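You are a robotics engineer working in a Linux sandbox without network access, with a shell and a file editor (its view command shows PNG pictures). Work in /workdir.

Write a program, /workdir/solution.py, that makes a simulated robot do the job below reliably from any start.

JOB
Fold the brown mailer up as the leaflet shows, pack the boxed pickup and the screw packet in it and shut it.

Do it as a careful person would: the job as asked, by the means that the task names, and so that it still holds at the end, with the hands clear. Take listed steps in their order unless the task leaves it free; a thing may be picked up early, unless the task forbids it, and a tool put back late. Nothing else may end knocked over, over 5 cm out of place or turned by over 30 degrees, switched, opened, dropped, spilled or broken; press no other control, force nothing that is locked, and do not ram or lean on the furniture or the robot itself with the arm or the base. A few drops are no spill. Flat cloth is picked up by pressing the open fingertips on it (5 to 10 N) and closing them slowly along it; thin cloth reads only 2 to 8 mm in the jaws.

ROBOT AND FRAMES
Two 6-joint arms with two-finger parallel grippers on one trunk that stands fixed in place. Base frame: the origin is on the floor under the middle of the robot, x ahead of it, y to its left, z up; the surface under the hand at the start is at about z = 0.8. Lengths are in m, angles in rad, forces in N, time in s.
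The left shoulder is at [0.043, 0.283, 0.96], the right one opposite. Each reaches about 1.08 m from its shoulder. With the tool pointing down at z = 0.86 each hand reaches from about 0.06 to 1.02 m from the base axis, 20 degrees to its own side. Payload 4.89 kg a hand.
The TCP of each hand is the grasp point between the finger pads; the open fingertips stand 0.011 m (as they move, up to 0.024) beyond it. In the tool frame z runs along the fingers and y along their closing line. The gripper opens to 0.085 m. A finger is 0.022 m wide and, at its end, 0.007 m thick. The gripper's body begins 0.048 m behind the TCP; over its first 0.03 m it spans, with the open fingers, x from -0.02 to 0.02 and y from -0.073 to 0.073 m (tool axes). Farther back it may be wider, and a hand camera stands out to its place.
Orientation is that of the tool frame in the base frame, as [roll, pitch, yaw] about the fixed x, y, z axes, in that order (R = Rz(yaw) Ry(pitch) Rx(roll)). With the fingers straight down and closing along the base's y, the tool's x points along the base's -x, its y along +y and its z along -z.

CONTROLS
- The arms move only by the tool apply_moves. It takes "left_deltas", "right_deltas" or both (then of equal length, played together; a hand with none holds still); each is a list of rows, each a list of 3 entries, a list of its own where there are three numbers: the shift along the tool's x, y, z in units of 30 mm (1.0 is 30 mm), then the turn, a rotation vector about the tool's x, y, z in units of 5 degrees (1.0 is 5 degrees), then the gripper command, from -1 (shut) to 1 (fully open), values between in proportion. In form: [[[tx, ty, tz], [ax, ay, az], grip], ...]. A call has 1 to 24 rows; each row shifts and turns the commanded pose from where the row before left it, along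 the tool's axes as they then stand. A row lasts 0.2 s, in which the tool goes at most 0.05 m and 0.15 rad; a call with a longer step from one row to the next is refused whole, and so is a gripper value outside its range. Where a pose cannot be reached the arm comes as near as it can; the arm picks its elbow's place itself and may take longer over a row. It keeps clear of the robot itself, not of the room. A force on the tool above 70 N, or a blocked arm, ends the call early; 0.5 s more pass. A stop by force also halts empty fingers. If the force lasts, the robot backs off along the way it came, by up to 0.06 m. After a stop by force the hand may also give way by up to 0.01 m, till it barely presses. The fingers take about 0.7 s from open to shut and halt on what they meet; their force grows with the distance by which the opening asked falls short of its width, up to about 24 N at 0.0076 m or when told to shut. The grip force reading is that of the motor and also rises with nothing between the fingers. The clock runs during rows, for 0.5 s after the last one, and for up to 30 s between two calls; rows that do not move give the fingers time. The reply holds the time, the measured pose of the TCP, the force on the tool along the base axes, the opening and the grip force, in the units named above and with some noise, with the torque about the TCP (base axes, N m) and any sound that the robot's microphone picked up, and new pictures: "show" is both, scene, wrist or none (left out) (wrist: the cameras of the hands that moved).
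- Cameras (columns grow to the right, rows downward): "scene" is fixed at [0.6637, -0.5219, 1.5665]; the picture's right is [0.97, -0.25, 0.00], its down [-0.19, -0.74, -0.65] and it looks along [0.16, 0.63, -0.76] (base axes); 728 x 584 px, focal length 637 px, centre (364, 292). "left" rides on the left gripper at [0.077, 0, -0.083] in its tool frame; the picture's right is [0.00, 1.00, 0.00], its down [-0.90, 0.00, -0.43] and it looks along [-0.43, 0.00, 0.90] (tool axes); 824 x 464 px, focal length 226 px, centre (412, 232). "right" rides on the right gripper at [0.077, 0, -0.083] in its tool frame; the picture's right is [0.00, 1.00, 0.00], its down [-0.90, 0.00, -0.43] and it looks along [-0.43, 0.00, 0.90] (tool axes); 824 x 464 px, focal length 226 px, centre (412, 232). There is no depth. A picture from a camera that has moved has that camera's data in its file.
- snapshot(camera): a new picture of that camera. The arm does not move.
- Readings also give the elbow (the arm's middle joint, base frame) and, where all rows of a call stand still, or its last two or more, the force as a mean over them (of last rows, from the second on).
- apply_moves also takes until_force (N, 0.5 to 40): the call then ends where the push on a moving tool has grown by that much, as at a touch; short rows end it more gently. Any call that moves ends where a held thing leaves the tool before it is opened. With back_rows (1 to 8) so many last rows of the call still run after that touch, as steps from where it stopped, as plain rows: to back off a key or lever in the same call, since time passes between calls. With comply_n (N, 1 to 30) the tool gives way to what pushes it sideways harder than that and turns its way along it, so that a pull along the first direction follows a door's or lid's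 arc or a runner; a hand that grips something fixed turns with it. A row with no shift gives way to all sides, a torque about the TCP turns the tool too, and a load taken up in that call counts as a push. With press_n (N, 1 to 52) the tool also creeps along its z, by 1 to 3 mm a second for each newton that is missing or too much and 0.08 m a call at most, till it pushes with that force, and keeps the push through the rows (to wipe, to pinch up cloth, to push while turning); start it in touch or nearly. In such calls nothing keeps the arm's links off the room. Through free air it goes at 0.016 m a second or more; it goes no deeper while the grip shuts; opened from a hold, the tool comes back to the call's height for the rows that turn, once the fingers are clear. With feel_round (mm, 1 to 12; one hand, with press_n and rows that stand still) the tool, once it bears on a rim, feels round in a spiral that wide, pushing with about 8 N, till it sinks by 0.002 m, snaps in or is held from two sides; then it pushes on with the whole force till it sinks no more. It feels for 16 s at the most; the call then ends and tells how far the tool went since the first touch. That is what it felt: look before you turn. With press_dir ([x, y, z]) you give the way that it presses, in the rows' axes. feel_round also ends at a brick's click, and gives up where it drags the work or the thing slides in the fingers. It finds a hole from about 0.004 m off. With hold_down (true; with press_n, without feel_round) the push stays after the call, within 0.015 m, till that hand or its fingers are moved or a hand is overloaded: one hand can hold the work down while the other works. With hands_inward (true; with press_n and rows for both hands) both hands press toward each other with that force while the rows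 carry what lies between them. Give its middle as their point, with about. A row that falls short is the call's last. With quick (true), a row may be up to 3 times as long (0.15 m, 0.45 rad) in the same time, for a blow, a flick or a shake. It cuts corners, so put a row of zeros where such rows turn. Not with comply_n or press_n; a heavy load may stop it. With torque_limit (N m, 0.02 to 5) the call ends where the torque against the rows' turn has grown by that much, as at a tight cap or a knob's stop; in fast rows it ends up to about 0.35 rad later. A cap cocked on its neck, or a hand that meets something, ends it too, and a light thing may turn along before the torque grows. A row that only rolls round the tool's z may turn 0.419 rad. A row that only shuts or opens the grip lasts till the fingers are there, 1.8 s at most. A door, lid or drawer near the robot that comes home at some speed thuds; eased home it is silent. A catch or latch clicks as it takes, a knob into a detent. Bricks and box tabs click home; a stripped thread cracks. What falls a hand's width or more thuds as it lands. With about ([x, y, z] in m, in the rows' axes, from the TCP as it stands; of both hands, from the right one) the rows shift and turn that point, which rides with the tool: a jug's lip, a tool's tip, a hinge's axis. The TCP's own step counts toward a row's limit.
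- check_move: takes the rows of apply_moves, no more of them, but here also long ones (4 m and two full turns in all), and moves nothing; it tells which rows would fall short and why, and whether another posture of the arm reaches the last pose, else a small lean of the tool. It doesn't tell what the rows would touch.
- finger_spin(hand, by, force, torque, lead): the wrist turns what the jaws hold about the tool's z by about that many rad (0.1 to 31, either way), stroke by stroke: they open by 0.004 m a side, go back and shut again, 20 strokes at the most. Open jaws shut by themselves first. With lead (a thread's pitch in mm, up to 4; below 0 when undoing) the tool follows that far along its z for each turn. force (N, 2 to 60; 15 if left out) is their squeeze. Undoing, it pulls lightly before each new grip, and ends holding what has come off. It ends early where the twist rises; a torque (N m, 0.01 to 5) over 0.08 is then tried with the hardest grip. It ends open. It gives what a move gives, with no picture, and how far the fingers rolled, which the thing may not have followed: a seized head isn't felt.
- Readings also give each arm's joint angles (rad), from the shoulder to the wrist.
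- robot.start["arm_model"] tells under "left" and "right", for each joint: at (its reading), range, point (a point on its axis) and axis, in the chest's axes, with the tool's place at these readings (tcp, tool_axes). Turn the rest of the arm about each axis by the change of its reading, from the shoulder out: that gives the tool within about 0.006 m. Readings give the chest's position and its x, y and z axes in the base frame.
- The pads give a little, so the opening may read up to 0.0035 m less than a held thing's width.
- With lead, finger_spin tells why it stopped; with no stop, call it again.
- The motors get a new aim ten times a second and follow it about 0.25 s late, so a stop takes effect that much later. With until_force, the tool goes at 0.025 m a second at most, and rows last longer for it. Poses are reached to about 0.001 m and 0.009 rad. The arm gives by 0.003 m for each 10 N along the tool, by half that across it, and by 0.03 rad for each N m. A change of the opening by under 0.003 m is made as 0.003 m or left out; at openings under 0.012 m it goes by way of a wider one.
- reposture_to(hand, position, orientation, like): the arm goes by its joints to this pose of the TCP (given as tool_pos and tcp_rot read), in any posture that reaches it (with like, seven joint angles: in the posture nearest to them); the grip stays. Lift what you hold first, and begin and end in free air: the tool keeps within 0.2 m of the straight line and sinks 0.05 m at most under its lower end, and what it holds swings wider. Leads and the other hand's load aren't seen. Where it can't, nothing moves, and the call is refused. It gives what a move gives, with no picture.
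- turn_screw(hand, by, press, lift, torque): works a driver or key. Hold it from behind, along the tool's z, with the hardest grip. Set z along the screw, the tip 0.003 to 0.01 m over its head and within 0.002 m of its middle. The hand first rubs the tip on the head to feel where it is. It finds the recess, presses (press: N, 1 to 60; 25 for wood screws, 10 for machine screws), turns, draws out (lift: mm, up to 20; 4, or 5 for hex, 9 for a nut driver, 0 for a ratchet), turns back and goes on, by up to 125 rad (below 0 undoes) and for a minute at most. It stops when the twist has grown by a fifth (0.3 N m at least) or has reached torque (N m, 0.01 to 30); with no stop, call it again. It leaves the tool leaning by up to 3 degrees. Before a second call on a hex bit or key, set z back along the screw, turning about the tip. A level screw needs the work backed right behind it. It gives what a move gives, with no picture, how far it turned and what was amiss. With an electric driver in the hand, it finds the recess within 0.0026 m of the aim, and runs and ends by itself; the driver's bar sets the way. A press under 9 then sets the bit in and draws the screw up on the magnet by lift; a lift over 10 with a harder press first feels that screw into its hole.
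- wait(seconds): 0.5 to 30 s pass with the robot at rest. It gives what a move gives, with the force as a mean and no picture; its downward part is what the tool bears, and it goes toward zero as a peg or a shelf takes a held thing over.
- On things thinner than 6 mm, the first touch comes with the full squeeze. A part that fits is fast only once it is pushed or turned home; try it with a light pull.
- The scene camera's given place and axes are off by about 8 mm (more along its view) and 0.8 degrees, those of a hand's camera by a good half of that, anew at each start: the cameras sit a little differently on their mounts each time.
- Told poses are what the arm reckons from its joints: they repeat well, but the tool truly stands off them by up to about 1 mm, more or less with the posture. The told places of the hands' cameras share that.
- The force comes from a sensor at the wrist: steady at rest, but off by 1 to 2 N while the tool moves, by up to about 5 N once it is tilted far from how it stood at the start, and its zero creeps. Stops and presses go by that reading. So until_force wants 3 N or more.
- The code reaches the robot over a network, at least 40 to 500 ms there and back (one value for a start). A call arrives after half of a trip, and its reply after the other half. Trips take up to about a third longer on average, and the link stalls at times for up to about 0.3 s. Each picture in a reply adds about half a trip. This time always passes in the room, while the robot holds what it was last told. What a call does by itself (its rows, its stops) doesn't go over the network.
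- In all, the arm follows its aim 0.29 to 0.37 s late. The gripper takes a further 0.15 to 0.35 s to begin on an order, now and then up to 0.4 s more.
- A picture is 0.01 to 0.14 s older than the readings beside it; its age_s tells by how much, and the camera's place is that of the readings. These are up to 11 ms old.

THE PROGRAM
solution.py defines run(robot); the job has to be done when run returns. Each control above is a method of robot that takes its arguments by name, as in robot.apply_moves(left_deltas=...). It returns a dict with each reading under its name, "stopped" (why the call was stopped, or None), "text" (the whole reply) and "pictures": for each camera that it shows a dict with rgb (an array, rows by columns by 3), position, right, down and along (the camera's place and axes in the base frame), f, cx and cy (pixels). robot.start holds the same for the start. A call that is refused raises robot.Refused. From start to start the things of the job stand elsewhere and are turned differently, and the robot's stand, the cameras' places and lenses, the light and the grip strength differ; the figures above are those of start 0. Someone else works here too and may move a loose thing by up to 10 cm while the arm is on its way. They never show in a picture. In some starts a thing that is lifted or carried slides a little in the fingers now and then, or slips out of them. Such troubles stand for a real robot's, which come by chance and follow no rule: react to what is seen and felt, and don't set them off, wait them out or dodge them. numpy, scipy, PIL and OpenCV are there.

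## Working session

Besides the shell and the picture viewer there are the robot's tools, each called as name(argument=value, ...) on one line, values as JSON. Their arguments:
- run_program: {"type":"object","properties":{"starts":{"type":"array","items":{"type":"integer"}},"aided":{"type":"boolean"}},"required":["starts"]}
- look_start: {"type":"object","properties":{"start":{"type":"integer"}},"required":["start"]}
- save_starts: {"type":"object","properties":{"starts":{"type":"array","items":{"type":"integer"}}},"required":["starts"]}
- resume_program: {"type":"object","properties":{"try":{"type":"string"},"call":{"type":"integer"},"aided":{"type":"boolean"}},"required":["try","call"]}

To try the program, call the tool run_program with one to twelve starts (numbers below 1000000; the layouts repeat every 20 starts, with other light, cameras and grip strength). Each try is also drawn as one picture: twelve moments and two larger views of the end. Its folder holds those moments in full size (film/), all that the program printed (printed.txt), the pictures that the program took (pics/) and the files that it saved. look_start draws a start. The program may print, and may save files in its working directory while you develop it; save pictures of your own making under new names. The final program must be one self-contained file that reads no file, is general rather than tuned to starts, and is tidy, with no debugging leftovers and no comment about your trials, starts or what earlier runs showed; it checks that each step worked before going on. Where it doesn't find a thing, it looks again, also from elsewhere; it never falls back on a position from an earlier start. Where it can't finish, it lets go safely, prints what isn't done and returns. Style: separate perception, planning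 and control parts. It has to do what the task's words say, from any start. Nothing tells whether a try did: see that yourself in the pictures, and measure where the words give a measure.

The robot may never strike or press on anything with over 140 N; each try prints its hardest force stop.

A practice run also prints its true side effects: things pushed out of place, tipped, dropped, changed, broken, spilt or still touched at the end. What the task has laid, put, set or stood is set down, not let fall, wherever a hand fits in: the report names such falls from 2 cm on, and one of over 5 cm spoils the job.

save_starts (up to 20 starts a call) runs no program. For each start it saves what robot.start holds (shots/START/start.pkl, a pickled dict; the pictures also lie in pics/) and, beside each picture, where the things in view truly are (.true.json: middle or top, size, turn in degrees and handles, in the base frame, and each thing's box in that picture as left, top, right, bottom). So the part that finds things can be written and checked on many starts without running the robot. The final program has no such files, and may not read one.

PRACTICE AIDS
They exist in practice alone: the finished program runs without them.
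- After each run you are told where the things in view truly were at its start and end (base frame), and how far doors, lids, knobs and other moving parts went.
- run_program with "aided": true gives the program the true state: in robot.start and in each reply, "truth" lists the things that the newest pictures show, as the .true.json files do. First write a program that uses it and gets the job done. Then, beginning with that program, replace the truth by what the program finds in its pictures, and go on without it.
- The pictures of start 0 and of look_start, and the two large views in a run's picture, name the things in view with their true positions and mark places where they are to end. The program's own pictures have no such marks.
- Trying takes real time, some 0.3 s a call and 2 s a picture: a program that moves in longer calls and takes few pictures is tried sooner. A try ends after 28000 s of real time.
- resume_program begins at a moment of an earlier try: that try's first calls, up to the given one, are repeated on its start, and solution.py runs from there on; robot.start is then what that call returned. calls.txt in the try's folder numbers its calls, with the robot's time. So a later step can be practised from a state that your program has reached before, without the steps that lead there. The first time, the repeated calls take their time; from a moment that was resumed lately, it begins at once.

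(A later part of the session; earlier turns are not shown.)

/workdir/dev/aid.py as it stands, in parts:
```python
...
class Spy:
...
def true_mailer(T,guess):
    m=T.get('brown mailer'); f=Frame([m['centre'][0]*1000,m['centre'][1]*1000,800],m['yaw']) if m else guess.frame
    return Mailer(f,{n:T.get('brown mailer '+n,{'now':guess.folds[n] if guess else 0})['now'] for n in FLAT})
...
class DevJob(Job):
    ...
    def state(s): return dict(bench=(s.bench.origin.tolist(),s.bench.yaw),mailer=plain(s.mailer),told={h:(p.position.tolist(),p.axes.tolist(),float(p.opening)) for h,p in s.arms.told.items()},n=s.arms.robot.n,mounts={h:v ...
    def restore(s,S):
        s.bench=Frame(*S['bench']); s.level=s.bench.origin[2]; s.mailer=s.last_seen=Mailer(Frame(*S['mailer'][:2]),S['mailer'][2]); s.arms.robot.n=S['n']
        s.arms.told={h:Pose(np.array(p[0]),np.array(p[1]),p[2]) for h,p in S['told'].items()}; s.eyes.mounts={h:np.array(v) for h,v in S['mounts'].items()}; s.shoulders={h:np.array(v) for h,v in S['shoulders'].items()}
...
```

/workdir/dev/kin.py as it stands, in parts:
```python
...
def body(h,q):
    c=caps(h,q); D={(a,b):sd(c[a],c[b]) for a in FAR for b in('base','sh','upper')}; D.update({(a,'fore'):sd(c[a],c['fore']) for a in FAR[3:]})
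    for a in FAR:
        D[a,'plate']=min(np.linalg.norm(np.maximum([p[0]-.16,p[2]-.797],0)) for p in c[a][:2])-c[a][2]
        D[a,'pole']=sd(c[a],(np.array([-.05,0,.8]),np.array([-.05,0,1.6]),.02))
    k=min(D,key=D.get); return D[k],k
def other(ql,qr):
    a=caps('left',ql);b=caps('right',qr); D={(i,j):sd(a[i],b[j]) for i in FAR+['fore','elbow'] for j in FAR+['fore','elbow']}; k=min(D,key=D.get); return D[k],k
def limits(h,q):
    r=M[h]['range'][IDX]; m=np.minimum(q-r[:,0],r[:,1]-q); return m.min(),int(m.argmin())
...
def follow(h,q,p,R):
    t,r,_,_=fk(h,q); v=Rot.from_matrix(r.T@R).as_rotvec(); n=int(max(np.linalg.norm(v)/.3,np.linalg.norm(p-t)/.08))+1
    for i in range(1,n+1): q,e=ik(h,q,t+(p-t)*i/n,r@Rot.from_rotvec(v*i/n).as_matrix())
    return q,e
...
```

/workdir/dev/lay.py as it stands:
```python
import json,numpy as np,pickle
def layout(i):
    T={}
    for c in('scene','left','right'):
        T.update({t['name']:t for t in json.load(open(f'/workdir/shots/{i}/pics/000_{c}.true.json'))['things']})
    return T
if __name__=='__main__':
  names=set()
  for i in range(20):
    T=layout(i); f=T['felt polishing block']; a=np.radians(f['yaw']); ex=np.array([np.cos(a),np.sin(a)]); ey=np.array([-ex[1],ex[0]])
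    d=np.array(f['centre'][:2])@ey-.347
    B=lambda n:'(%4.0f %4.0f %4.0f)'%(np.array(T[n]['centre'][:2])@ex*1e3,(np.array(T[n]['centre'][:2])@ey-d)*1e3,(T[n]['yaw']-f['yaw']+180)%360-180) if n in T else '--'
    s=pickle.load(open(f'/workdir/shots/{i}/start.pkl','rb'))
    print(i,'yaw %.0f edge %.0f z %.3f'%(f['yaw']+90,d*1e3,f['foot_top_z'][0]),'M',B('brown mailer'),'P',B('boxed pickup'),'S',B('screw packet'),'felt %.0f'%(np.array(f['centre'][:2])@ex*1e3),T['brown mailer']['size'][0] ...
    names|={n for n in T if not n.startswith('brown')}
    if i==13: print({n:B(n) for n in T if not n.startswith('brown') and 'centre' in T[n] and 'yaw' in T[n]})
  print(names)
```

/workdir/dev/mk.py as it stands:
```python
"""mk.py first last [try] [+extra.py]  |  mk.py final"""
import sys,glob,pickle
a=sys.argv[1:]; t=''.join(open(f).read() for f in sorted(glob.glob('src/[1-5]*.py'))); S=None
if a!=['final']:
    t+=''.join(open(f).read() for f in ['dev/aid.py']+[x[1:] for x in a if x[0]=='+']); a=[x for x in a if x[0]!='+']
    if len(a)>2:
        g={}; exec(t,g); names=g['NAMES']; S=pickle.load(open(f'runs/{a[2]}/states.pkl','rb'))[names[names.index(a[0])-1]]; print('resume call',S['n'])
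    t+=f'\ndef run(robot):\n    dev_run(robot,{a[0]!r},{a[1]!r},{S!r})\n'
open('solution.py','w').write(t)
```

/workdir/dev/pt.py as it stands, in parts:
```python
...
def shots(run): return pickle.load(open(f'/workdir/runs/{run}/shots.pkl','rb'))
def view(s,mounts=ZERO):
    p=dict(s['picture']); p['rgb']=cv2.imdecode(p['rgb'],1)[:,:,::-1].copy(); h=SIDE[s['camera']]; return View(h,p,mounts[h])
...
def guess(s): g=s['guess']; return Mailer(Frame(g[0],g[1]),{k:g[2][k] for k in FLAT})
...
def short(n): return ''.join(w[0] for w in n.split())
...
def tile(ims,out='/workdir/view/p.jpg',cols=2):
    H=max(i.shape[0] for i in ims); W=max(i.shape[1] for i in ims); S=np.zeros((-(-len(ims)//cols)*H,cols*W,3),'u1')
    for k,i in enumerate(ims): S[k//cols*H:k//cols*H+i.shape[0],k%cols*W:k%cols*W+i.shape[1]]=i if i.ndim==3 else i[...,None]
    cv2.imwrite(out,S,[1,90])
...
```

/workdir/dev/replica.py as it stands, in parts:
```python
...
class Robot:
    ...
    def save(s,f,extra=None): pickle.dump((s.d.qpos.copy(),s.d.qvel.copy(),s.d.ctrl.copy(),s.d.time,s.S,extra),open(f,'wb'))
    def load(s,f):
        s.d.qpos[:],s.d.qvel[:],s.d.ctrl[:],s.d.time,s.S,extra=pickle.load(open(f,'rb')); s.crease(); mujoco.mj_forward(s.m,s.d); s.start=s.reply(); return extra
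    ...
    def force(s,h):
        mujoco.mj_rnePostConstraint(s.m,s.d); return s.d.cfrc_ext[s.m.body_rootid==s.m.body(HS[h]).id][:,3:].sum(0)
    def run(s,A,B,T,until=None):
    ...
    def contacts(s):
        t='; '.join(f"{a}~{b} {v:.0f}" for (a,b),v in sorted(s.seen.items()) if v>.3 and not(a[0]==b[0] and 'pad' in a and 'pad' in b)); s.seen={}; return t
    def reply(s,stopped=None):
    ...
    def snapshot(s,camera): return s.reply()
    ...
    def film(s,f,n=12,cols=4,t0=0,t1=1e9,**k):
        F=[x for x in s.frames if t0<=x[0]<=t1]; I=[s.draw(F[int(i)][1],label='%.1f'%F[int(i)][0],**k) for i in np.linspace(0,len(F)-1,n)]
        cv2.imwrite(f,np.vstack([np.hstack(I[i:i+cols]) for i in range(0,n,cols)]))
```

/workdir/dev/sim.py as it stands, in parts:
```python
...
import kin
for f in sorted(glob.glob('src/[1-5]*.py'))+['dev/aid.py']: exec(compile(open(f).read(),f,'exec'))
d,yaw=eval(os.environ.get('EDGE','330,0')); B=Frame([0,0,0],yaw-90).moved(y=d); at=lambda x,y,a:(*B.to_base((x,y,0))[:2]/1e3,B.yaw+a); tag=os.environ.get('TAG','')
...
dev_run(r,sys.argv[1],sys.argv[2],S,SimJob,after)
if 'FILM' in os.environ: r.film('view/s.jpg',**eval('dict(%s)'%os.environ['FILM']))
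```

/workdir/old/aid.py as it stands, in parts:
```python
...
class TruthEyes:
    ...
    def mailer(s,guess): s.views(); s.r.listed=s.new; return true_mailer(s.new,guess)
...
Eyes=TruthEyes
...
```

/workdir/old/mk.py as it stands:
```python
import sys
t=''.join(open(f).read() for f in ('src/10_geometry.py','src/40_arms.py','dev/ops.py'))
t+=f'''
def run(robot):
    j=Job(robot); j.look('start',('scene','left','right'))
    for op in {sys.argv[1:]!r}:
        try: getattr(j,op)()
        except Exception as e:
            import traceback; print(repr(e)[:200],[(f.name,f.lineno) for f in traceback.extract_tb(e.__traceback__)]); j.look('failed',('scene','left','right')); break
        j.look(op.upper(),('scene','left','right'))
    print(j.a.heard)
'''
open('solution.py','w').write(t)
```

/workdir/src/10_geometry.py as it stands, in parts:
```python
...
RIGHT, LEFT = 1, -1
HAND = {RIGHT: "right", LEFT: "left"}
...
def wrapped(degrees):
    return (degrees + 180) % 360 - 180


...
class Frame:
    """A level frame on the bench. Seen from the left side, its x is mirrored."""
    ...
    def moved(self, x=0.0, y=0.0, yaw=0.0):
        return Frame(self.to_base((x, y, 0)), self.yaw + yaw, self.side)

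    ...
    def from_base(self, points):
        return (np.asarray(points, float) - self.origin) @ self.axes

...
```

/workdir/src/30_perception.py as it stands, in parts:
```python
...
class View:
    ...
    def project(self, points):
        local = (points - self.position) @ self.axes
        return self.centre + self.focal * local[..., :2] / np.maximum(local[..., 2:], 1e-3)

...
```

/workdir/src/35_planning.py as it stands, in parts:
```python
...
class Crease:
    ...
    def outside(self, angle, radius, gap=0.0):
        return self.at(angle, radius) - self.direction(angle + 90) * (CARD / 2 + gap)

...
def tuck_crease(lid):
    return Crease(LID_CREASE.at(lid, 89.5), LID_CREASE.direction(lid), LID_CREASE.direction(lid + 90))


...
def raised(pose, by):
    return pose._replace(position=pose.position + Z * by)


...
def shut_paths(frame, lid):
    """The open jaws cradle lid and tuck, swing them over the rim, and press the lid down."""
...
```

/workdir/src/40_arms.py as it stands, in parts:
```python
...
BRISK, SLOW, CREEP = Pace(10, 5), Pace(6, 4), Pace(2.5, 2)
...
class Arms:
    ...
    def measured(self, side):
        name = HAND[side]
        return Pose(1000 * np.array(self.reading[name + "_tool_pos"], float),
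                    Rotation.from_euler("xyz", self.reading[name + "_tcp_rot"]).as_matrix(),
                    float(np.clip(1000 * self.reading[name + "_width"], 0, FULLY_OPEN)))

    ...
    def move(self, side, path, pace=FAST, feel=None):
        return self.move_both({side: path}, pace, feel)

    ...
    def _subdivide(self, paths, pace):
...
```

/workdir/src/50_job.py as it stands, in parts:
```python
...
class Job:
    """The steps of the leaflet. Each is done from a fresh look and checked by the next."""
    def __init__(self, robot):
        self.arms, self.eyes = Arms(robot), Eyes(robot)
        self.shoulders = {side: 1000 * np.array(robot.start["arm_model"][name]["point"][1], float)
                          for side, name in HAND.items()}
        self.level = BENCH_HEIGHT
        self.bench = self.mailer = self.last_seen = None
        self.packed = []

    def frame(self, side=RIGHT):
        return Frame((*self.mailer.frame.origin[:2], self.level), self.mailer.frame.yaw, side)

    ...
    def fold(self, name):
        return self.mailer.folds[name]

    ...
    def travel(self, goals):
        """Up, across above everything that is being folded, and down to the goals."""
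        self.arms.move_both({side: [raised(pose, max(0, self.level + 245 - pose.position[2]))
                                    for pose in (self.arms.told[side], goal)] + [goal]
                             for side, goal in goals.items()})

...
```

```bash
cd /workdir && cat src/30_perception.py
```

```text
# ---------------------------------------------------------------------------
# Perception. The card is nearly the colour of the bench, so the mailer is found
# by laying a model of its edges over the pictures of both hand cameras.
# ---------------------------------------------------------------------------

DIRECTIONS = 16


def edge_filters():
    """For each direction of a line, a filter for steps across it and one for thin stripes."""
    x, y = np.meshgrid(np.arange(-8, 9), np.arange(-8, 9))
    filters = []
    for angle in np.arange(DIRECTIONS) * np.pi / DIRECTIONS:
        along = (x * np.cos(angle) + y * np.sin(angle)) / 3.5
        across = (y * np.cos(angle) - x * np.sin(angle)) / 1.4
        bell = np.exp(-(along ** 2 + across ** 2) / 2)
        pair = [bell * (wave - np.average(wave, weights=bell))
                for wave in (np.sin(1.1 * across), np.cos(1.1 * across))]
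        filters.append([(kernel / np.linalg.norm(kernel)).astype(np.float32) for kernel in pair])
    return filters


class View:
    """A picture of a hand camera. `mount` corrects its told place: a shift, then a turn."""

    FILTERS = edge_filters()

    def __init__(self, side, picture, mount):
        self.side, self.rgb = side, np.asarray(picture["rgb"], np.uint8)
        self.focal, self.centre = picture["f"], np.array([picture["cx"], picture["cy"]]) - 0.5
        self.told = (1000 * np.array(picture["position"], float),
                     np.array([picture[key] for key in ("right", "down", "along")], float).T)
        self.remount(mount)
        value = self.rgb.max(axis=2)
        dark = cv2.erode((value < 0.42 * np.percentile(value, 70)).astype(np.uint8), np.ones((7, 7)))
        self.blind = cv2.dilate(dark, np.ones((13, 13)), borderType=cv2.BORDER_CONSTANT, borderValue=1) > 0

    def remount(self, mount):
        position, axes = self.told
        self.position, self.axes = position + axes @ mount[:3], axes @ turn(mount[3:], 1)

    @cached_property
    def edges(self):
        """How clearly, from 0 to 1, a line of each direction runs through each pixel."""
        red, green, blue = cv2.split(np.log(self.rgb.astype(np.float32) + 8))
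        shades = cv2.merge([(red + green + blue) / 3, blue - (red + green) / 2])
        energy = np.sqrt([sum(cv2.filter2D(shades, -1, kernel) ** 2 for kernel in pair).sum(axis=2)
                          for pair in self.FILTERS])
        usual = np.median(energy[:, ::4, ::4][:, ~self.blind[::4, ::4]])
        around = cv2.GaussianBlur(energy.mean(axis=0), (0, 0), 4)
        return energy / (energy + 2.5 * usual + around) * ~self.blind

    @cached_property
    def tint(self):
        """Redness, blueness and brightness, taken against those of the bench."""
        red, green, blue = cv2.split(np.log(self.rgb.astype(np.float32) + 8))
        tint = cv2.merge([red - green, blue - green, green])
        return tint - np.median(tint[~self.blind], axis=0)

    def patches(self, item):
        return cv2.inRange(self.tint, *zip(item.redness, item.blueness, (-1.15, 4)))

    def project(self, points):
        local = (points - self.position) @ self.axes
        return self.centre + self.focal * local[..., :2] / np.maximum(local[..., 2:], 1e-3)

    def on_level(self, pixels, height):
        flat = (np.asarray(pixels, float) - self.centre) / self.focal
        rays = flat @ self.axes[:, :2].T + self.axes[:, 2]
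        return self.position + rays * (height - self.position[2]) / np.minimum(rays[..., 2:], -1e-3)

    def _inside(self, pixels):
        return np.clip(pixels, 0, np.array(self.blind.shape[::-1]) - 1.51)

    def sees(self, pixels):
        index = np.rint(self._inside(pixels)).astype(int)
        return ~self.blind[index[..., 1], index[..., 0]]

    def lines(self, points, tangents):
        pixels = self.project(points)
        return pixels, self.project(points + tangents) - pixels

    def edge_at(self, pixels, runs):
        layer = np.rint(np.arctan2(runs[..., 1], runs[..., 0]) * DIRECTIONS / np.pi).astype(int) % DIRECTIONS
        (du, dv), (u, v) = np.modf(np.moveaxis(self._inside(pixels), -1, 0))
        u, v, edges = u.astype(int), v.astype(int), self.edges
        return ((edges[layer, v, u] * (1 - du) + edges[layer, v, u + 1] * du) * (1 - dv)
                + (edges[layer, v + 1, u] * (1 - du) + edges[layer, v + 1, u + 1] * du) * dv)


class Wireframe:
    """Points along the cut edges, creases and slots of the mailer, and where folding puts them."""

    SPACING = 7.0

    def __init__(self):
        self.names = list(PANELS)
        lines = [(0, (x, -9), (x, 9)) for x in (-81.2, 81.2)]
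        self.borders = np.tile([0.0, 0.0, 1.0], (len(PANELS), 8, 1))
        for index, panel in enumerate(PANELS.values()):
            outline = np.array(panel.outline, float)
            for corner, (a, b) in enumerate(zip(outline, np.roll(outline, -1, axis=0))):
                lines.append((index, a, b))
                border = np.cross([*a, 1], [*b, 1])
                self.borders[index, corner] = border * np.sign(border @ [*outline.mean(axis=0), 1])
        samples = []
        for index, a, b in lines:
            a, run = np.append(a, CARD / 2), np.append(np.subtract(b, a), 0)
            count = max(1, round(np.linalg.norm(run) / self.SPACING))
            for point in a + np.outer((np.arange(count) + 0.5) / count, run):
                samples.append((index, point, run / np.linalg.norm(run), self._neighbour(index, point)))
        self.panel, self.points, self.tangents, self.neighbour = map(np.array, zip(*samples))

    def _neighbour(self, index, point):
        """The panel beyond the crease that the point lies on, or -1 on a cut edge."""
        for other, panel in enumerate(PANELS.values()):
            hinged = self.names[index] == panel.parent or PANELS[self.names[index]].parent == self.names[other]
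            if hinged and cv2.pointPolygonTest(np.float32(panel.outline), point[:2].tolist(), True) > -0.1:
                return other
        return -1

    def folded(self, mailer):
        """For each panel, the turn and the shift that take it from the flat blank to its place."""
        placed = {"floor": (mailer.frame.axes, mailer.frame.origin)}
        for name, angle in mailer.folds.items():
            panel = PANELS[name]
            axes, shift = placed[panel.parent]
            spin = np.outer(Z, panel.flat) - np.outer(panel.flat, Z)
            bent = axes @ (np.eye(3) + np.sin(np.radians(angle)) * spin
                           + (1 - np.cos(np.radians(angle))) * spin @ spin)
            placed[name] = bent, shift + (axes - bent) @ (panel.flat * panel.hinge + Z * CARD / 2)
        return [np.array(part) for part in zip(*placed.values())]

    def edges(self, folded, eye):
        """Points and tangents; a crease shows on that face of the card which is turned to the eye."""
        axes, shifts = folded[0][self.panel], folded[1][self.panel]
        points, normals = np.einsum("nij,nj->ni", axes, self.points) + shifts, axes[:, :, 2]
        facing = np.sign(np.sum((eye - points) * normals, axis=1)) * (self.neighbour >= 0)
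        return points + normals * facing[:, None] * CARD / 2, np.einsum("nij,nj->ni", axes, self.tangents)

    def showing(self, folded, eye, points):
        """How much each point should show: not at all if hidden, little on a crease that is flat."""
        axes, shifts = folded
        ends, start = (points - shifts[:, None]) @ axes, (eye - shifts[:, None]) @ axes
        crosses = (ends[..., 2] * np.sign(start[..., 2])) < -0.5
        hits = ends + (start - ends) * ends[..., 2:] / (ends[..., 2:] - start[..., 2:] + 1e-9)
        hits[..., 2] = 1
        hidden = (crosses & (hits @ self.borders.transpose(0, 2, 1) > 0).all(axis=2)).any(axis=0)
        bend = 1 - np.sum(axes[self.panel, :, 2] * axes[self.neighbour, :, 2], axis=1)
        return np.where(self.neighbour < 0, 1.0, np.clip(2 * bend, 0, 0.7)) * ~hidden


WIREFRAME = Wireframe()


def support(mailer, views):
    """How well the pictures bear out the model's edges: in sum, and as a mean."""
    folded, strengths, weights = WIREFRAME.folded(mailer), [], []
    for view in views:
        points, tangents = WIREFRAME.edges(folded, view.position)
        pixels, runs = view.lines(points, tangents)
        strengths.append(view.edge_at(pixels, runs))
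        weights.append(WIREFRAME.showing(folded, view.position, points) * view.sees(pixels)
                       * np.minimum(np.linalg.norm(runs, axis=1), 1))
    total, weight = np.sum(np.multiply(strengths, weights)), np.sum(weights)
    return total - 0.38 * weight, total / max(weight, 40)


def settle(model, spreads, views, reaches):
    """The numbers for which `model(numbers)` lies best on the nearest edges in the pictures."""
    numbers = np.zeros(len(spreads))
    for reach in reaches:
        folded, targets = WIREFRAME.folded(model(numbers)), []
        offsets = np.arange(-reach, reach + 0.1, 0.25)
        for view in views:
            points, tangents = WIREFRAME.edges(folded, view.position)
            pixels, runs = view.lines(points, tangents)
            normals = runs[:, ::-1] * (1, -1) / (np.linalg.norm(runs, axis=1, keepdims=True) + 1e-9)
            profile = view.edge_at(pixels + offsets[:, None, None] * normals, runs)
            nearest = np.argmax(gaussian_filter1d(profile, 2, axis=0) - 0.05 * (offsets[:, None] / reach) ** 2, axis=0)
            weights = (WIREFRAME.showing(folded, view.position, points) * (abs(offsets[nearest]) < reach)
                       * np.clip(profile.max(axis=0) - 0.35, 0, 0.3))
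            targets.append((pixels + offsets[nearest, None] * normals, normals, np.sqrt(weights)))

        def misfits(trial):
            folded = WIREFRAME.folded(model(trial))
            parts = [trial / spreads]
            for view, (pixels, normals, weights) in zip(views, targets):
                gap = np.sum((view.project(WIREFRAME.edges(folded, view.position)[0]) - pixels) * normals, axis=1)
                parts.append(2 * weights * gap / (1 + (3 * gap / reach) ** 2) ** 0.35)
            return np.concatenate(parts)

        numbers = least_squares(misfits, numbers, x_scale=spreads, max_nfev=6).x
    return numbers


def search_places(mailer, views, reach, most_twist):
    """The two likeliest places of the mailer within `reach` of where it was, judged by its level edges."""
    cell, folded = 2.5, WIREFRAME.folded(mailer)
    points, tangents = WIREFRAME.edges(folded, views[0].position)
    showing = np.array([WIREFRAME.showing(folded, view.position, points) > 0.5 for view in views])
    used = np.flatnonzero(showing.any(axis=0) & (abs(tangents[:, 2]) < 0.2))
    arms = points[used] - mailer.frame.origin
    steps, margin = int(reach / cell), int(np.linalg.norm(arms[:, :2], axis=1).max() / cell) + 2
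    axis = np.arange(-steps - margin, steps + margin + 1) * cell
    grid = mailer.frame.origin + axis[:, None, None] * X + axis[None, :, None] * Y

    @lru_cache(maxsize=None)
    def evidence(height, heading, seen_by):
        total = np.zeros(grid.shape[:2], np.float32)
        for view in compress(views, seen_by):
            pixels, runs = view.lines(grid + height * Z, turn(Z, heading)[:, 0])
            total += (view.edge_at(pixels, runs) - 0.25) * view.sees(pixels)
        return total

    found = []
    for twist in range(-most_twist, most_twist + 1, 2):
        votes = np.zeros((2 * steps + 1,) * 2, np.float32)
        for index, (x, y, z) in zip(used, arms @ turn(Z, twist).T):
            heading = np.degrees(np.arctan2(tangents[index, 1], tangents[index, 0])) + twist
            layer = evidence(2 * round(z / 2), round(heading / 10) * 10 % 180, tuple(showing[:, index]))
            votes += layer[margin + round(x / cell):, margin + round(y / cell):][:len(votes), :len(votes)]
        best = np.unravel_index(votes.argmax(), votes.shape)
        found.append((votes[best], twist, grid[best[0] + margin, best[1] + margin]))
    places = []
    for _, twist, origin in sorted(found, key=lambda entry: -entry[0]):
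        frame = Frame(origin, wrapped(mailer.frame.yaw + twist))
        if not any(frame.near(other, 12, 6) for other in places):
            places.append(frame)
    return [mailer._replace(frame=frame) for frame in places[:2]]


def fit_mailer(mailer, views, loose=()):
    def model(change):
        folds = {name: mailer.folds[name] + by for name, by in zip(loose, change[3:])}
        return refolded(mailer, folds)._replace(frame=mailer.frame.moved(*change[:3]))

    return model(settle(model, np.array([8, 8, 4] + [6] * len(loose)), views, (4, 2.5, 1.5)))


def scan_folds(mailer, views, loose):
    """Swing each loose panel through its range; it takes clear edges to move one far."""
    for name, (low, high) in loose.items():
        angles = np.arange(low, high, 2.0)
        doubt = 1.5 * len(views) * np.minimum(((angles - mailer.folds[name]) / 25) ** 2, 1)
        trials = [refolded(mailer, {name: angle}) for angle in angles]
        mailer = trials[np.argmax([support(trial, views)[0] for trial in trials] - doubt)]
    return mailer


def find_mailer(guesses, views, reach, twist, loose=()):
    """Of several guesses at its folds, the mailer that the pictures bear out best."""
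    fits = [fit_mailer(place, views) for guess in guesses for place in search_places(guess, views, reach, twist)]
    if loose:
        fits = [fit_mailer(scan_folds(fit, views, loose), views, loose) for fit in fits]
    return max(fits, key=lambda fit: support(fit, views)[0])


def shows(mailer, views):
    return support(mailer, views)[1] > 0.5


def track_mailer(before, hoped, views):
    """The mailer after a step that may or may not have done what was hoped, or None."""
    worked = [name for name in FLAT if hoped.folds[name] != before.folds[name]]
    guesses = [hoped] + [refolded(hoped, side_folds(side, SPRUNG)) for side in HAND if f"{HAND[side]} wall top" in worked]
    guesses += [before] if worked or not before.frame.near(hoped.frame, 20, 5) else []
    swaying = [name for name in ("front wall", "back wall", "lid", "tuck flap") if abs(hoped.folds[name]) > 10]
    loose = {name: np.sort([before.folds[name], hoped.folds[name]]) + (-22, 18)
             for name in FLAT if name in worked + swaying}
    for reach, twist in ((45, 12), (160, 60)):
        found = find_mailer(guesses, views, reach, twist, loose)
        if shows(found, views):
            return found
    return None


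def has_moved(mailer, view):
    here, best = fit_mailer(mailer, [view]), find_mailer([mailer], [view], 120, 30)
    return support(best, [view])[0] > max(support(here, [view])[0], 0) + 8 and not best.frame.near(mailer.frame, 9, 4)


def find_blank(views):
    """Before the cameras are calibrated their views don't agree, so each is searched alone."""
    guess = Mailer(Frame((680, 0, BENCH_HEIGHT), 0), FLAT)
    fits = [(find_mailer([guess], [view], 340, 180), view) for view in views]
    return max(fits, key=lambda fit: support(fit[0], fit[1:])[0])[0]


def calibrate(blank, views):
    """The errors of the cameras' mounts, and the blank's place, on which all views of it agree."""
    def model(numbers):
        for view in views:
            view.remount(numbers[:6] if view.side == LEFT else numbers[6:12])
        return blank._replace(frame=Frame(blank.frame.origin + numbers[12:15], blank.frame.yaw + numbers[15]))

    def pixels(mailers):
        return np.ravel([view.project(mailer.frame.to_base(WIREFRAME.points[WIREFRAME.panel == 0][::8]))
                         for mailer, view in zip(mailers, views)])

    spreads = np.array([5, 5, 5, 1, 1, 1] * 2 + [15, 15, 10, 4])
    seen = pixels([find_mailer([blank], [view], 45, 6) for view in views])
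    rough = least_squares(lambda trial: np.append(trial / spreads, (pixels([model(trial)] * len(views)) - seen) / 4),
                          0 * spreads, x_scale=spreads, loss="soft_l1").x
    numbers = rough + settle(lambda change: model(rough + change), spreads, views, (6, 4, 3, 2, 1.5))
    return {LEFT: numbers[:6], RIGHT: numbers[6:12]}, model(numbers)


def find_bench(views, height):
    """The bench's front edge, or None: the one line before the robot that all views see at its height."""
    yaws, distances = np.arange(-120, -60, 0.4), np.arange(150, 560, 1.5)
    grid = distances[:, None, None] * Y + np.arange(-260, 261, 10)[:, None] * X
    faintness = 0
    for view in views:
        clarity = []
        for yaw in yaws:
            frame = Frame(height * Z, yaw)
            pixels, runs = view.lines(frame.to_base(grid), frame.axes[:, 0])
            clarity.append((view.edge_at(pixels, runs).sum(axis=1) + 2) / (view.sees(pixels).sum(axis=1) + 8))
        faintness = faintness + 2 / (clarity + maximum_filter(clarity, 3)) / len(views)
    row, column = np.unravel_index(np.argmin(faintness), faintness.shape)
    return Frame(height * Z, yaws[row]).moved(y=distances[column]) if faintness.min() < 2.7 else None


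def beyond_outline(item, frame, view, pixels):
    """How far each pixel lies outside the outline that the item would have at this place."""
    corners = np.array([(x, y, z) for x in (-0.5, 0.5) for y in (-0.5, 0.5) for z in (0, 1)]) * item.size
    sides = ConvexHull(view.project(frame.to_base(corners))).equations
    return (sides[:, :2] @ pixels.T + sides[:, 2:]).max(axis=0)


def fit_item(item, view, likeness, near):
    """How clearly the item stands out at the place near here that fits best, and that place."""
    size = view.focal * item.size[0] / np.linalg.norm(near - view.position)
    pixels = np.argwhere(np.ones_like(likeness))[:, ::-1]
    pixels = pixels[np.linalg.norm(pixels - view.project(near), axis=1) < size]
    values = likeness[pixels[:, 1], pixels[:, 0]]

    def frame(place):
        return Frame(near + (*place[:2], 0), place[2])

    def misfit(place):
        return -values @ np.clip(0.5 - beyond_outline(item, frame(place), view, pixels) / 2, 0, 1)

    start = min((yaw * Z for yaw in range(0, 180, 10)), key=misfit)
    best = frame(minimize(misfit, start, method="Nelder-Mead",
                          options={"initial_simplex": start + 5 * np.eye(4, 3), "maxfev": 90}).x)
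    outside = beyond_outline(item, best, view, pixels)
    within, around = values[outside < -0.5], values[(outside > 2) & (outside < 4 + size / 10)]
    return (within.sum() / (len(within) + 5) - np.maximum(around, 0).sum() / (len(around) + 5)), best


def spot_item(item, view, height):
    """A fit for each whole patch of the item's colour that is about its size and not far off."""
    coloured = cv2.morphologyEx(view.patches(item), cv2.MORPH_CLOSE, np.ones((3, 3)))
    unlike_bench = np.clip(10 * np.linalg.norm(view.tint * (1, 1, 0.2), axis=2) - 2.2, -1, 0.6)
    count, labels = cv2.connectedComponents(coloured)
    for label in np.setdiff1d(range(1, count), np.concatenate([labels[0], labels[-1], labels[:, 0], labels[:, -1]])):
        pixels = np.argwhere(labels == label)[:, ::-1]
        near, *beside = view.on_level(pixels.mean(axis=0) + np.eye(3, 2, -1), height + item.size[2] / 2)
        share = len(pixels) * np.linalg.norm(np.cross(*(beside - near))) / (item.size[0] * item.size[1])
        if 0.25 < share < 2.5 and np.hypot(*near[:2]) < 1150 and np.linalg.norm(near - view.position) < 750:
            yield fit_item(item, view, np.where(coloured, 1.0, unlike_bench), np.array([*near[:2], height]))


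def lies_in(item, box, view):
    """Whether the item's colour shows low down between the walls of the box."""
    pixels = np.argwhere(view.patches(item))[:, ::-1]
    points = box.from_base(view.on_level(pixels, box.origin[2] + 28))
    return np.all(abs(points[:, :2]) < (HALF_LENGTH, HALF_WIDTH), axis=1).sum() > 80


class Eyes:
    """Takes pictures with the hand cameras and keeps what is known of their mounts."""

    def __init__(self, robot):
        self.robot = robot
        self.mounts = {side: np.zeros(6) for side in HAND}

    def view(self, side):
        return View(side, self.robot.snapshot(camera=HAND[side])["pictures"][HAND[side]], self.mounts[side])

    def views(self):
        return [self.view(side) for side in HAND]
```

```bash
cd /workdir && cat > /tmp/a.py <<'E'
exec(open('dev/pt.py').read())
S=shots('047_start5')
ss=[s for s in S if 490<=s['n']<=510]
for s in ss: print(s['n'],s['tag'],s['camera'],{short(k[13:]):v['now'] for k,v in s['truth'].items() if 'now' in v})
ims=[]
for s in ss:
    if s['n'] in (495,496,508,509):
        v=view(s,s['mounts']); c=v.project(guess(s).frame.origin+80*Z).astype(int)
        im=v.rgb[max(c[1]-130,0):c[1]+110,c[0]-150:c[0]+150,::-1]
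        ims.append(cv2.resize(im,None,fx=2,fy=2,interpolation=cv2.INTER_CUBIC))
tile(ims)
E
python3 /tmp/a.py
```

```text
492 after wingL right {'rlw': 91.2, 'llw': 94.1, 'lwt': 89.5, 'rwt': 88.1, 'lfe': 89.4, 'low': 89.5, 'row': 89.5, 'rfe': 89.4, 'liw': 89.8, 'riw': 91.2, 'rbe': 89.4, 'lbe': 89.4}
493 after wingL left {'rlw': 91.2, 'llw': 94.1, 'lwt': 89.5, 'rwt': 88.1, 'lfe': 89.4, 'low': 89.5, 'row': 89.5, 'rfe': 89.4, 'liw': 89.8, 'riw': 91.2, 'rbe': 89.4, 'lbe': 89.4}
495 after wingL right {'rlw': 91.2, 'llw': 94.1, 'lwt': 89.5, 'rwt': 88.1, 'tf': 72.2, 'low': 89.5, 'lbe': 89.4, 'rbe': 89.4, 'liw': 89.8, 'row': 89.5, 'riw': 91.2, 'lfe': 89.4}
496 after wingL left {'rlw': 91.2, 'llw': 94.1, 'lwt': 89.5, 'rwt': 88.1, 'tf': 72.2, 'low': 89.5, 'lbe': 89.4, 'rbe': 89.4, 'liw': 89.8, 'row': 89.5, 'riw': 91.2, 'lfe': 89.4}
498 shut left {'tf': 72.2, 'l': -30.1, 'rlw': 91.2, 'llw': 94.1, 'bw': 90.1, 'rwt': 88.1, 'lwt': 89.5, 'rbe': 89.4, 'lbe': 89.4, 'riw': 91.2, 'row': 89.5, 'liw': 89.8}
505 after shut right {'llw': 94.0, 'rlw': 91.1, 'lwt': 89.4, 'rwt': 88.1, 'tf': 63.4, 'low': 89.5, 'lfe': 89.4, 'row': 89.5, 'liw': 89.9, 'riw': 91.2, 'rbe': 89.4, 'rfe': 89.4}
506 after shut left {'llw': 94.0, 'rlw': 91.1, 'lwt': 89.4, 'rwt': 88.1, 'tf': 63.4, 'low': 89.5, 'lfe': 89.4, 'row': 89.5, 'liw': 89.9, 'riw': 91.2, 'rbe': 89.4, 'rfe': 89.4}
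508 after shut right {'llw': 94.0, 'rlw': 91.1, 'lwt': 89.4, 'rwt': 88.1, 'lbe': 89.4, 'low': 89.5, 'rbe': 89.4, 'liw': 89.9, 'tf': 63.4, 'row': 89.5, 'lfe': 89.4, 'riw': 91.2}
509 after shut left {'llw': 94.0, 'rlw': 91.1, 'lwt': 89.4, 'rwt': 88.1, 'lbe': 89.4, 'low': 89.5, 'rbe': 89.4, 'liw': 89.9, 'tf': 63.4, 'row': 89.5, 'lfe': 89.4, 'riw': 91.2}
```

View /workdir/view/p.jpg

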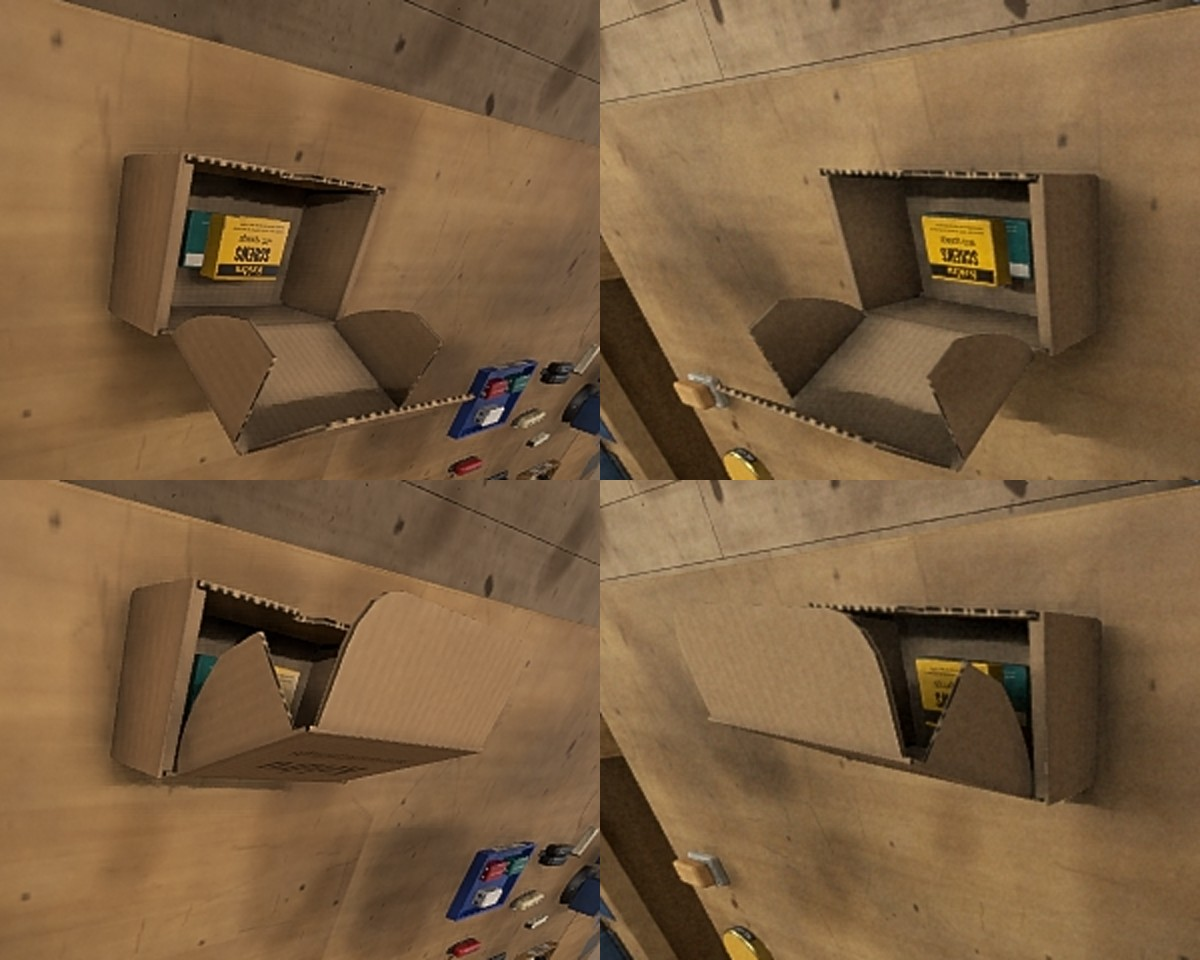

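```bash
cd /workdir && ls st | tr '\n' ' '; sed -n 150,200p dev/replica.py; cat dev/kin.py; cat dev/x_lock.py | head -30
```

```text
aback1.log aback1.pkl aback2.log aback2.pkl abend.log abend.pkl acarry1.log acarry1.pkl acarry2.log acarry2.pkl acarry3.log acarry3.pkl aearsL.log aearsL.pkl aearsR.log aearsR.pkl aedge.log aedge.pkl aflaps.log aflaps.pkl afront.log afront.pkl ahook.log ahook.pkl aliftL.log aliftL.pkl aliftR.log aliftR.pkl apack1.log apack1.pkl apack2.log apack2.pkl ashut.log ashut.pkl asideL.log asideL.pkl asideR.log asideR.pkl asurvey.log asurvey.pkl atuck.log atuck.pkl awingL.log awingL.pkl awingR.log awingR.pkl bback1.log bback1.pkl bback2.log bback2.pkl bbend.log bbend.pkl bcarry1.log bcarry1.pkl bcarry2.log bcarry2.pkl bearsL.log bearsL.pkl bearsR.log bearsR.pkl bedge.log bedge.pkl bflaps.log bflaps.pkl bfront.log bfront.pkl bhook.log bhook.pkl bliftR.log bliftR.pkl bpack1.log bpack1.pkl bpack2.log bpack2.pkl bshut.log bshut.pkl bsideL.log bsideL.pkl bsideR.log bsideR.pkl bsurvey.log bsurvey.pkl cback1.log cback1.pkl cback2.log cback2.pkl cbend.log cbend.pkl ccarry1.log ccarry1.pkl ccarry2.log ccarry2.pkl cearsL.log cearsL.pkl cearsR.log cearsR.pkl cedge.log cedge.pkl cflaps.log cflaps.pkl cfront.log cfront.pkl chook.log chook.pkl cliftR.log cliftR.pkl cpack1.log cpack1.pkl cpack2.log cpack2.pkl cshut.log cshut.pkl csideL.log csideL.pkl csideR.log csideR.pkl csurvey.log csurvey.pkl dliftR.pkl dsideR.log dsideR.pkl         cv2.putText(im,label,(4,14),0,.5,(0,0,0),1); return im
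    def film(s,f,n=12,cols=4,t0=0,t1=1e9,**k):
        F=[x for x in s.frames if t0<=x[0]<=t1]; I=[s.draw(F[int(i)][1],label='%.1f'%F[int(i)][0],**k) for i in np.linspace(0,len(F)-1,n)]
        cv2.imwrite(f,np.vstack([np.hstack(I[i:i+cols]) for i in range(0,n,cols)]))
import numpy as np,pickle
from scipy.spatial.transform import Rotation as Rot
_st,_told,AM,_out=pickle.load(open('/workdir/runs/017_start13/checks.pkl','rb'))
IDX=[0,1,3,4,5,6]
M={h:{k:np.array(v,float) for k,v in AM[h].items()} for h in('left','right')}
def rod(a,t):
    K=np.array([[0,-a[2],a[1]],[a[2],0,-a[0]],[-a[1],a[0],0]]); return np.eye(3)+np.sin(t)*K+(1-np.cos(t))*K@K
def fk(h,q):
    m=M[h]; R=np.eye(3); t=np.array([0,0,.96]); P=[];A=[]
    for i,k in enumerate(IDX):
        a=m['axis'][k]/np.linalg.norm(m['axis'][k]); p=m['point'][k]; P.append(R@p+t); A.append(R@a); r=rod(a,q[i]-m['at'][k]); t=t+R@(p-r@p); R=R@r
    return R@m['tcp']+t,R@m['tool_axes'].T,np.array(P),np.array(A)
def ik(h,q,p,R):
    q=q.copy()
    for _ in range(12):
        t,r,P,A=fk(h,q); e=np.r_[p-t,Rot.from_matrix(R@r.T).as_rotvec()]
        if abs(e).max()<2e-4: break
        J=np.r_[np.cross(A,t-P).T,A.T]; q+=np.clip(np.linalg.solve(J.T@J+1e-5*np.eye(6),J.T@e),-.3,.3)
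    return q,abs(e).max()
def caps(h,q):
    t,R,P,A=fk(h,q); n=(P[1]-P[0]); n/=np.linalg.norm(n); z=np.array([0,0,1.]); up=P[2]+.131*n; w=(P[5]-P[4])/.1; x,y,tz=R.T
    return {'base':(P[0]-.1*z,P[0]+.02*z,.06),'sh':(P[1]-.1*n,P[1]+.02*n,.06),'upper':(P[1],P[1]+(up-P[1])*.94,.05),'elbow':(P[2]+.02*n,P[2]+.14*n,.055),'fore':(P[2],P[3],.038),
      'w1':(P[3]-.02*n,P[3]+.12*n,.04),'w2':(P[4]-.01*w,P[4]+.11*w,.04),'w3':(P[5]-.02*tz,t-.11*tz,.04),'knuckle':(t-.068*tz-.055*y,t-.068*tz+.055*y,.018),'fingers':(t-.06*tz,t,.018),'cam':(t+.083*x-.096*tz,t-.05*x-.11*tz,.022)}
def sd(a,b):
    u=a[1]-a[0];v=b[1]-b[0];w=a[0]-b[0];A=u@u;B=u@v;C=v@v;D=u@w;E=v@w;n=A*C-B*B
    s=np.clip((B*E-C*D)/n,0,1) if n>1e-12 else 0; t=np.clip((B*s+E)/C,0,1); s=np.clip((B*t-D)/A,0,1)
    return np.linalg.norm(w+s*u-t*v)-a[2]-b[2]
FAR=['w1','w2','w3','knuckle','fingers','cam']
def body(h,q):
    c=caps(h,q); D={(a,b):sd(c[a],c[b]) for a in FAR for b in('base','sh','upper')}; D.update({(a,'fore'):sd(c[a],c['fore']) for a in FAR[3:]})
    for a in FAR:
        D[a,'plate']=min(np.linalg.norm(np.maximum([p[0]-.16,p[2]-.797],0)) for p in c[a][:2])-c[a][2]
        D[a,'pole']=sd(c[a],(np.array([-.05,0,.8]),np.array([-.05,0,1.6]),.02))
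    k=min(D,key=D.get); return D[k],k
def other(ql,qr):
    a=caps('left',ql);b=caps('right',qr); D={(i,j):sd(a[i],b[j]) for i in FAR+['fore','elbow'] for j in FAR+['fore','elbow']}; k=min(D,key=D.get); return D[k],k
def limits(h,q):
    r=M[h]['range'][IDX]; m=np.minimum(q-r[:,0],r[:,1]-q); return m.min(),int(m.argmin())
Q0={h:np.array(_st[h+'_joint angles'])[IDX] for h in M}
def follow(h,q,p,R):
    t,r,_,_=fk(h,q); v=Rot.from_matrix(r.T@R).as_rotvec(); n=int(max(np.linalg.norm(v)/.3,np.linalg.norm(p-t)/.08))+1
    for i in range(1,n+1): q,e=ik(h,q,t+(p-t)*i/n,r@Rot.from_rotvec(v*i/n).as_matrix())
    return q,e
if __name__=='__main__':
    H={1:'right',-1:'left'}; rows={1:[],2:[]}
    for P,t in _out:
        Q={H[s]:follow(H[s],Q0[H[s]],p[0]/1e3,p[1])[0] for s,p in P.items()}
        d=body(*list(Q.items())[0]) if len(P)==1 else other(Q['left'],Q['right']); rows[len(P)].append((round(d[0]*1e3),'short' in t,d[1]))
    for k,r in rows.items():
        r.sort(); print('ok lowest',[(a,c) for a,b,c in r if not b][:9]); print('bad highest',[(a,c) for a,b,c in r if b][-16:])
def tab(j,side,tag=''):
    r=j.arms.robot; T={}; n='brown mailer '+HAND[side]; K=(' outer wall',' wall top',' inner wall')
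    for h in(side,-side):
        r.snapshot(camera=HAND[h]); T.update(r.new)
        if all(n+k in T for k in K) and 'brown mailer' in T: break
    q=[T.get(n+k,{'now':np.nan})['now'] for k in K]; c=np.radians(np.cumsum(q)); L=np.array([59.2,6.8,60]); m=true_mailer(T,j.mailer); f=m.frame.seen_from(side)
    print(tag,*np.round(q,1),'tab %.1f %.2f'%(88+L@np.cos(c),1.5+L@np.sin(c)),'F',np.round(f.axes.T@j.arms.force(side)).astype(int),'w%.1f g%.0f'%(j.arms.measured(side).opening,j.arms.reading[HAND[side]+'_finger_force']),'tip',np.round(f.from_base(j.arms.fingertips(side)),1),*['%.0f'%T.get('brown mailer '+k,{'now':np.nan})['now'] for k in('front wall','back wall',HAND[side]+' front ear',HAND[side]+' back ear')],j.arms.heard or ''); j.arms.heard.clear()
def begin(robot,S):
    r=Spy(robot); j=r.job=DevJob(r); j.restore(S); j.arms.told={h:j.arms.measured(h) for h in HAND}; return j,j.arms
def ang(j,tag,*names):
    r=j.arms.robot; T={}
    for c in('right','left','scene'):
        r.snapshot(camera=c); T.update(r.new)
        if all('brown mailer '+k in T for k in names): break
    print(tag,'#%d'%r.n,*[short(k)+'=%.1f'%T.get('brown mailer '+k,{'now':np.nan})['now'] for k in names],np.round(j.frame().axes.T@j.arms.force(RIGHT)).astype(int))
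```

```bash
cd /workdir && cat > dev/t_shut.py <<'E'
"""replica trials of the shut: exec, then trial(...)"""
import sys,time,os,glob; sys.path.insert(0,'dev')
from replica import Robot
import kin, mujoco
for f in sorted(glob.glob('src/[1-5]*.py'))+['dev/aid.py']: exec(compile(open(f).read(),f,'exec'))
Eyes.view=lambda s,side:s.robot.snapshot(camera=HAND[side])
class SimJob(DevJob):
    def glance(s,side): pass
def trial(do=None,mu=.4,mup=.6,tuck=1.,lid=1.,dy=0,dx=0,dz=0,trace=False,state='st/awingL.pkl',keep=None,film=None,reach=False):
    B=Frame([0,0,0],-100).moved(y=420)
    r=Robot(edge=(*B.origin[:2]/1e3,B.yaw),mu=mu,mup=mup); S,Q=r.load(state); r.start['arm_model']=kin.AM
    r.wd[r.hn.index('tuck flap')]*=tuck; r.wd[r.hn.index('lid')]*=lid
    sp=Spy(r); sp.said=[]; j=sp.job=SimJob(sp); j.restore(S); j.mailer=true_mailer(sp.T,None); f0=j.mailer.frame
    j.mailer=j.mailer._replace(frame=f0.moved(dx,dy)); j.level+=dz; rec=[]; run=r.run
    def spy(*a,**k):
        o=run(*a,**k); m=true_mailer({t['name']:t for t in r.reply()['truth']},None); l,t=m.folds['lid'],m.folds['tuck flap']
        rec.append([l,t,*tuck_crease(l).outside(t,52)[1:],*f0.from_base(m.frame.origin)[:2],wrapped(m.frame.yaw-f0.yaw),r.reply()['truth'][0]['tilt'],*(f0.axes.T@r.force('right'))[1:],r.force('left')[2]]); return o
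    r.run=spy; msg=''
    try: (do or Job.swing_lid_in)(j)
    except Trouble as e: msg=str(e)[:50]
    R=np.array(rec); i=np.argmax(R[:,3]<62)
    if trace:
        for k in range(0,len(R),trace): print(k,'l %.0f t %.0f tip %.0f %.0f box %.1f %.1f %.1f tilt %d F %.1f %.1f L %.0f'%tuple(R[k]))
    print(f'mu {mu} pad {mup} tuck {tuck} lid {lid} d {dx} {dy} {dz}: margin %.0f  box y %.0f..%.0f yaw %.0f Fmax %.0f end l %.0f t %.0f'%(R[i,2]+45,R[:,5].min(),R[:,5].max(),abs(R[:,6]).max(),R[:,9].max(),*R[-1,:2]),msg,flush=True)
    if reach:
        w=o=(9,)
        for i,(P,_) in list(enumerate(r.log))[::2]:
            for h in Q:
                Q[h],e=kin.follow(h,Q[h],*P[h]); c,k=kin.body(h,Q[h]); l,jn=kin.limits(h,Q[h])
                if l<.1: c,k=l/10-.01,('joint',str(jn))
                if e>.003: c,k=-.099,('reach',)
                w=min(w,(c,h[0],i,'-'.join(k)))
            c,k=kin.other(Q['left'],Q['right']); o=min(o,(c,i,k))
        print(w,o,r.contacts())
    if keep: j.mailer=true_mailer({t['name']:t for t in r.reply()['truth']},None); r.save(keep,(j.state(),Q))
    if film: r.film('view/s.jpg',**film)
    return r
E
cat > /tmp/a.py <<'E'
exec(open('dev/t_shut.py').read())
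t=time.time(); trial(trace=5); print(time.time()-t)
for k in (dict(mu=.25),dict(mup=.3),dict(tuck=1.3,lid=.8),dict(mup=.4,tuck=1.2,lid=.85),dict(dy=-3,dz=2),dict(mup=1.)): trial(**k)
E
python3 /tmp/a.py
```

```text
0 l -27 t 66 tip 56 182 box 0.0 0.0 0.0 tilt 0 F 0.0 0.0 L 0
5 l -27 t 66 tip 56 182 box 0.0 0.0 0.0 tilt 0 F 0.0 0.0 L 0
10 l -27 t 66 tip 56 182 box 0.0 0.0 0.0 tilt 0 F 0.0 0.0 L 0
15 l -27 t 66 tip 56 182 box 0.0 0.0 0.0 tilt 0 F 0.0 0.0 L 0
20 l -27 t 66 tip 56 182 box 0.0 0.0 0.0 tilt 0 F 0.0 0.0 L 0
25 l -27 t 66 tip 56 182 box 0.0 0.0 0.0 tilt 0 F 0.0 0.0 L 0
30 l -25 t 86 tip 39 168 box 0.0 0.0 0.0 tilt 0 F 0.5 4.6 L 0
35 l -25 t 118 tip 32 140 box 0.0 -0.1 0.0 tilt 0 F 0.3 4.1 L 0
40 l -18 t 125 tip 24 131 box 0.0 -0.1 0.0 tilt 0 F 0.8 4.0 L 0
45 l -9 t 126 tip 13 127 box 0.0 -0.1 0.0 tilt 0 F 1.3 4.3 L 0
50 l 6 t 126 tip -2 116 box 0.0 -0.1 0.0 tilt 0 F 0.3 4.5 L 0
55 l 21 t 126 tip -15 102 box 0.1 -0.1 0.0 tilt 0 F -0.6 4.2 L 0
60 l 35 t 124 tip -24 86 box 0.2 -0.1 0.0 tilt 0 F -1.4 5.4 L 0
65 l 50 t 122 tip -31 67 box 0.3 0.4 0.0 tilt 0 F -2.3 4.7 L 0
70 l 61 t 115 tip -37 52 box 0.2 2.2 0.1 tilt 0 F -2.3 3.9 L 0
75 l 69 t 101 tip -48 41 box 0.1 4.8 0.3 tilt 0 F -0.4 4.1 L 0
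80 l 72 t 100 tip -47 37 box 0.1 4.7 0.3 tilt 0 F 0.8 3.4 L 0
85 l 75 t 99 tip -47 32 box 0.1 4.6 0.2 tilt 0 F 0.6 3.1 L 0
90 l 82 t 95 tip -46 21 box 0.1 4.5 0.2 tilt 0 F 0.2 2.6 L -0
95 l 89 t 90 tip -46 10 box 0.1 4.4 0.2 tilt 0 F 0.1 2.1 L 0
100 l 94 t 85 tip -45 3 box 0.1 4.4 0.2 tilt 0 F 0.0 0.0 L 0
105 l 94 t 85 tip -45 3 box 0.1 4.4 0.2 tilt 0 F 0.0 0.0 L -0
mu 0.4 pad 0.6 tuck 1.0 lid 1.0 d 0 0 0: margin 11  box y -0..5 yaw 0 Fmax 5 end l 94 t 85 
2.5463931560516357
mu 0.25 pad 0.6 tuck 1.0 lid 1.0 d 0 0 0: margin 10  box y -0..6 yaw 0 Fmax 5 end l 94 t 85 
mu 0.4 pad 0.3 tuck 1.0 lid 1.0 d 0 0 0: margin 12  box y -0..7 yaw 0 Fmax 7 end l 94 t 86 
mu 0.4 pad 0.6 tuck 1.3 lid 0.8 d 0 0 0: margin 8  box y -0..7 yaw 1 Fmax 6 end l 95 t 84 
mu 0.4 pad 0.4 tuck 1.2 lid 0.85 d 0 0 0: margin 11  box y -0..8 yaw 1 Fmax 8 end l 95 t 84 
mu 0.4 pad 0.6 tuck 1.0 lid 1.0 d 0 -3 2: margin 8  box y -0..3 yaw 0 Fmax 4 end l 92 t 87 
mu 0.4 pad 1.0 tuck 1.0 lid 1.0 d 0 0 0: margin 12  box y -0..3 yaw 0 Fmax 6 end l 94 t 85 
```

```bash
cd /workdir && cat > dev/x_shut.py <<'E'

def nose(j,tag='',cams=('left','scene')):
    r=j.arms.robot; T={}; f=j.frame(); P='brown mailer '
    for c in cams:
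        r.new={}; r.snapshot(camera=c); T.update(r.new)
        if all(P+k in T for k in('lid','tuck flap')): break
    g=lambda k:T.get(P+k,{'now':np.nan})['now']; o=[f.from_base(np.array(T[P+k]['pivot'])*1e3).round().astype(int) for k in('left outer wall','right outer wall','tuck flap') if P+k in T]
    m=j.arms.measured(RIGHT)
    print(tag,'l %.0f t %.0f w %.0f %.0f'%tuple(map(g,('lid','tuck flap','left lid wing','right lid wing'))),'tip',tuck_crease(g('lid')).outside(g('tuck flap'),52)[1:].round(),*o,'F',(f.axes.T@j.arms.force(RIGHT)).round().astype(int),'w %.0f/%.0f'%(m.opening,j.arms.told[RIGHT].opening))
E
cat > /tmp/x.py <<'E'

def _shut(s):
    catch, swing, press = shut_paths(s.frame(), s.fold("lid"))
    s.travel({RIGHT: raised(catch[0], 40)}); s.glance(LEFT)
    P=s.arms._subdivide({RIGHT:catch+swing},SLOW)[RIGHT][1:]; print(len(P))
    for a,b in zip((0,24,36,42,45,48),(24,36,42,45,48,99)):
        s.arms.move(RIGHT,P[a:b]); nose(s,b)
    raise KeyError
DevJob.shut_lid=_shut
E
python3 dev/mk.py shut shut 047_start5 +dev/x_shut.py +/tmp/x.py
```

```text
resume call 496
```

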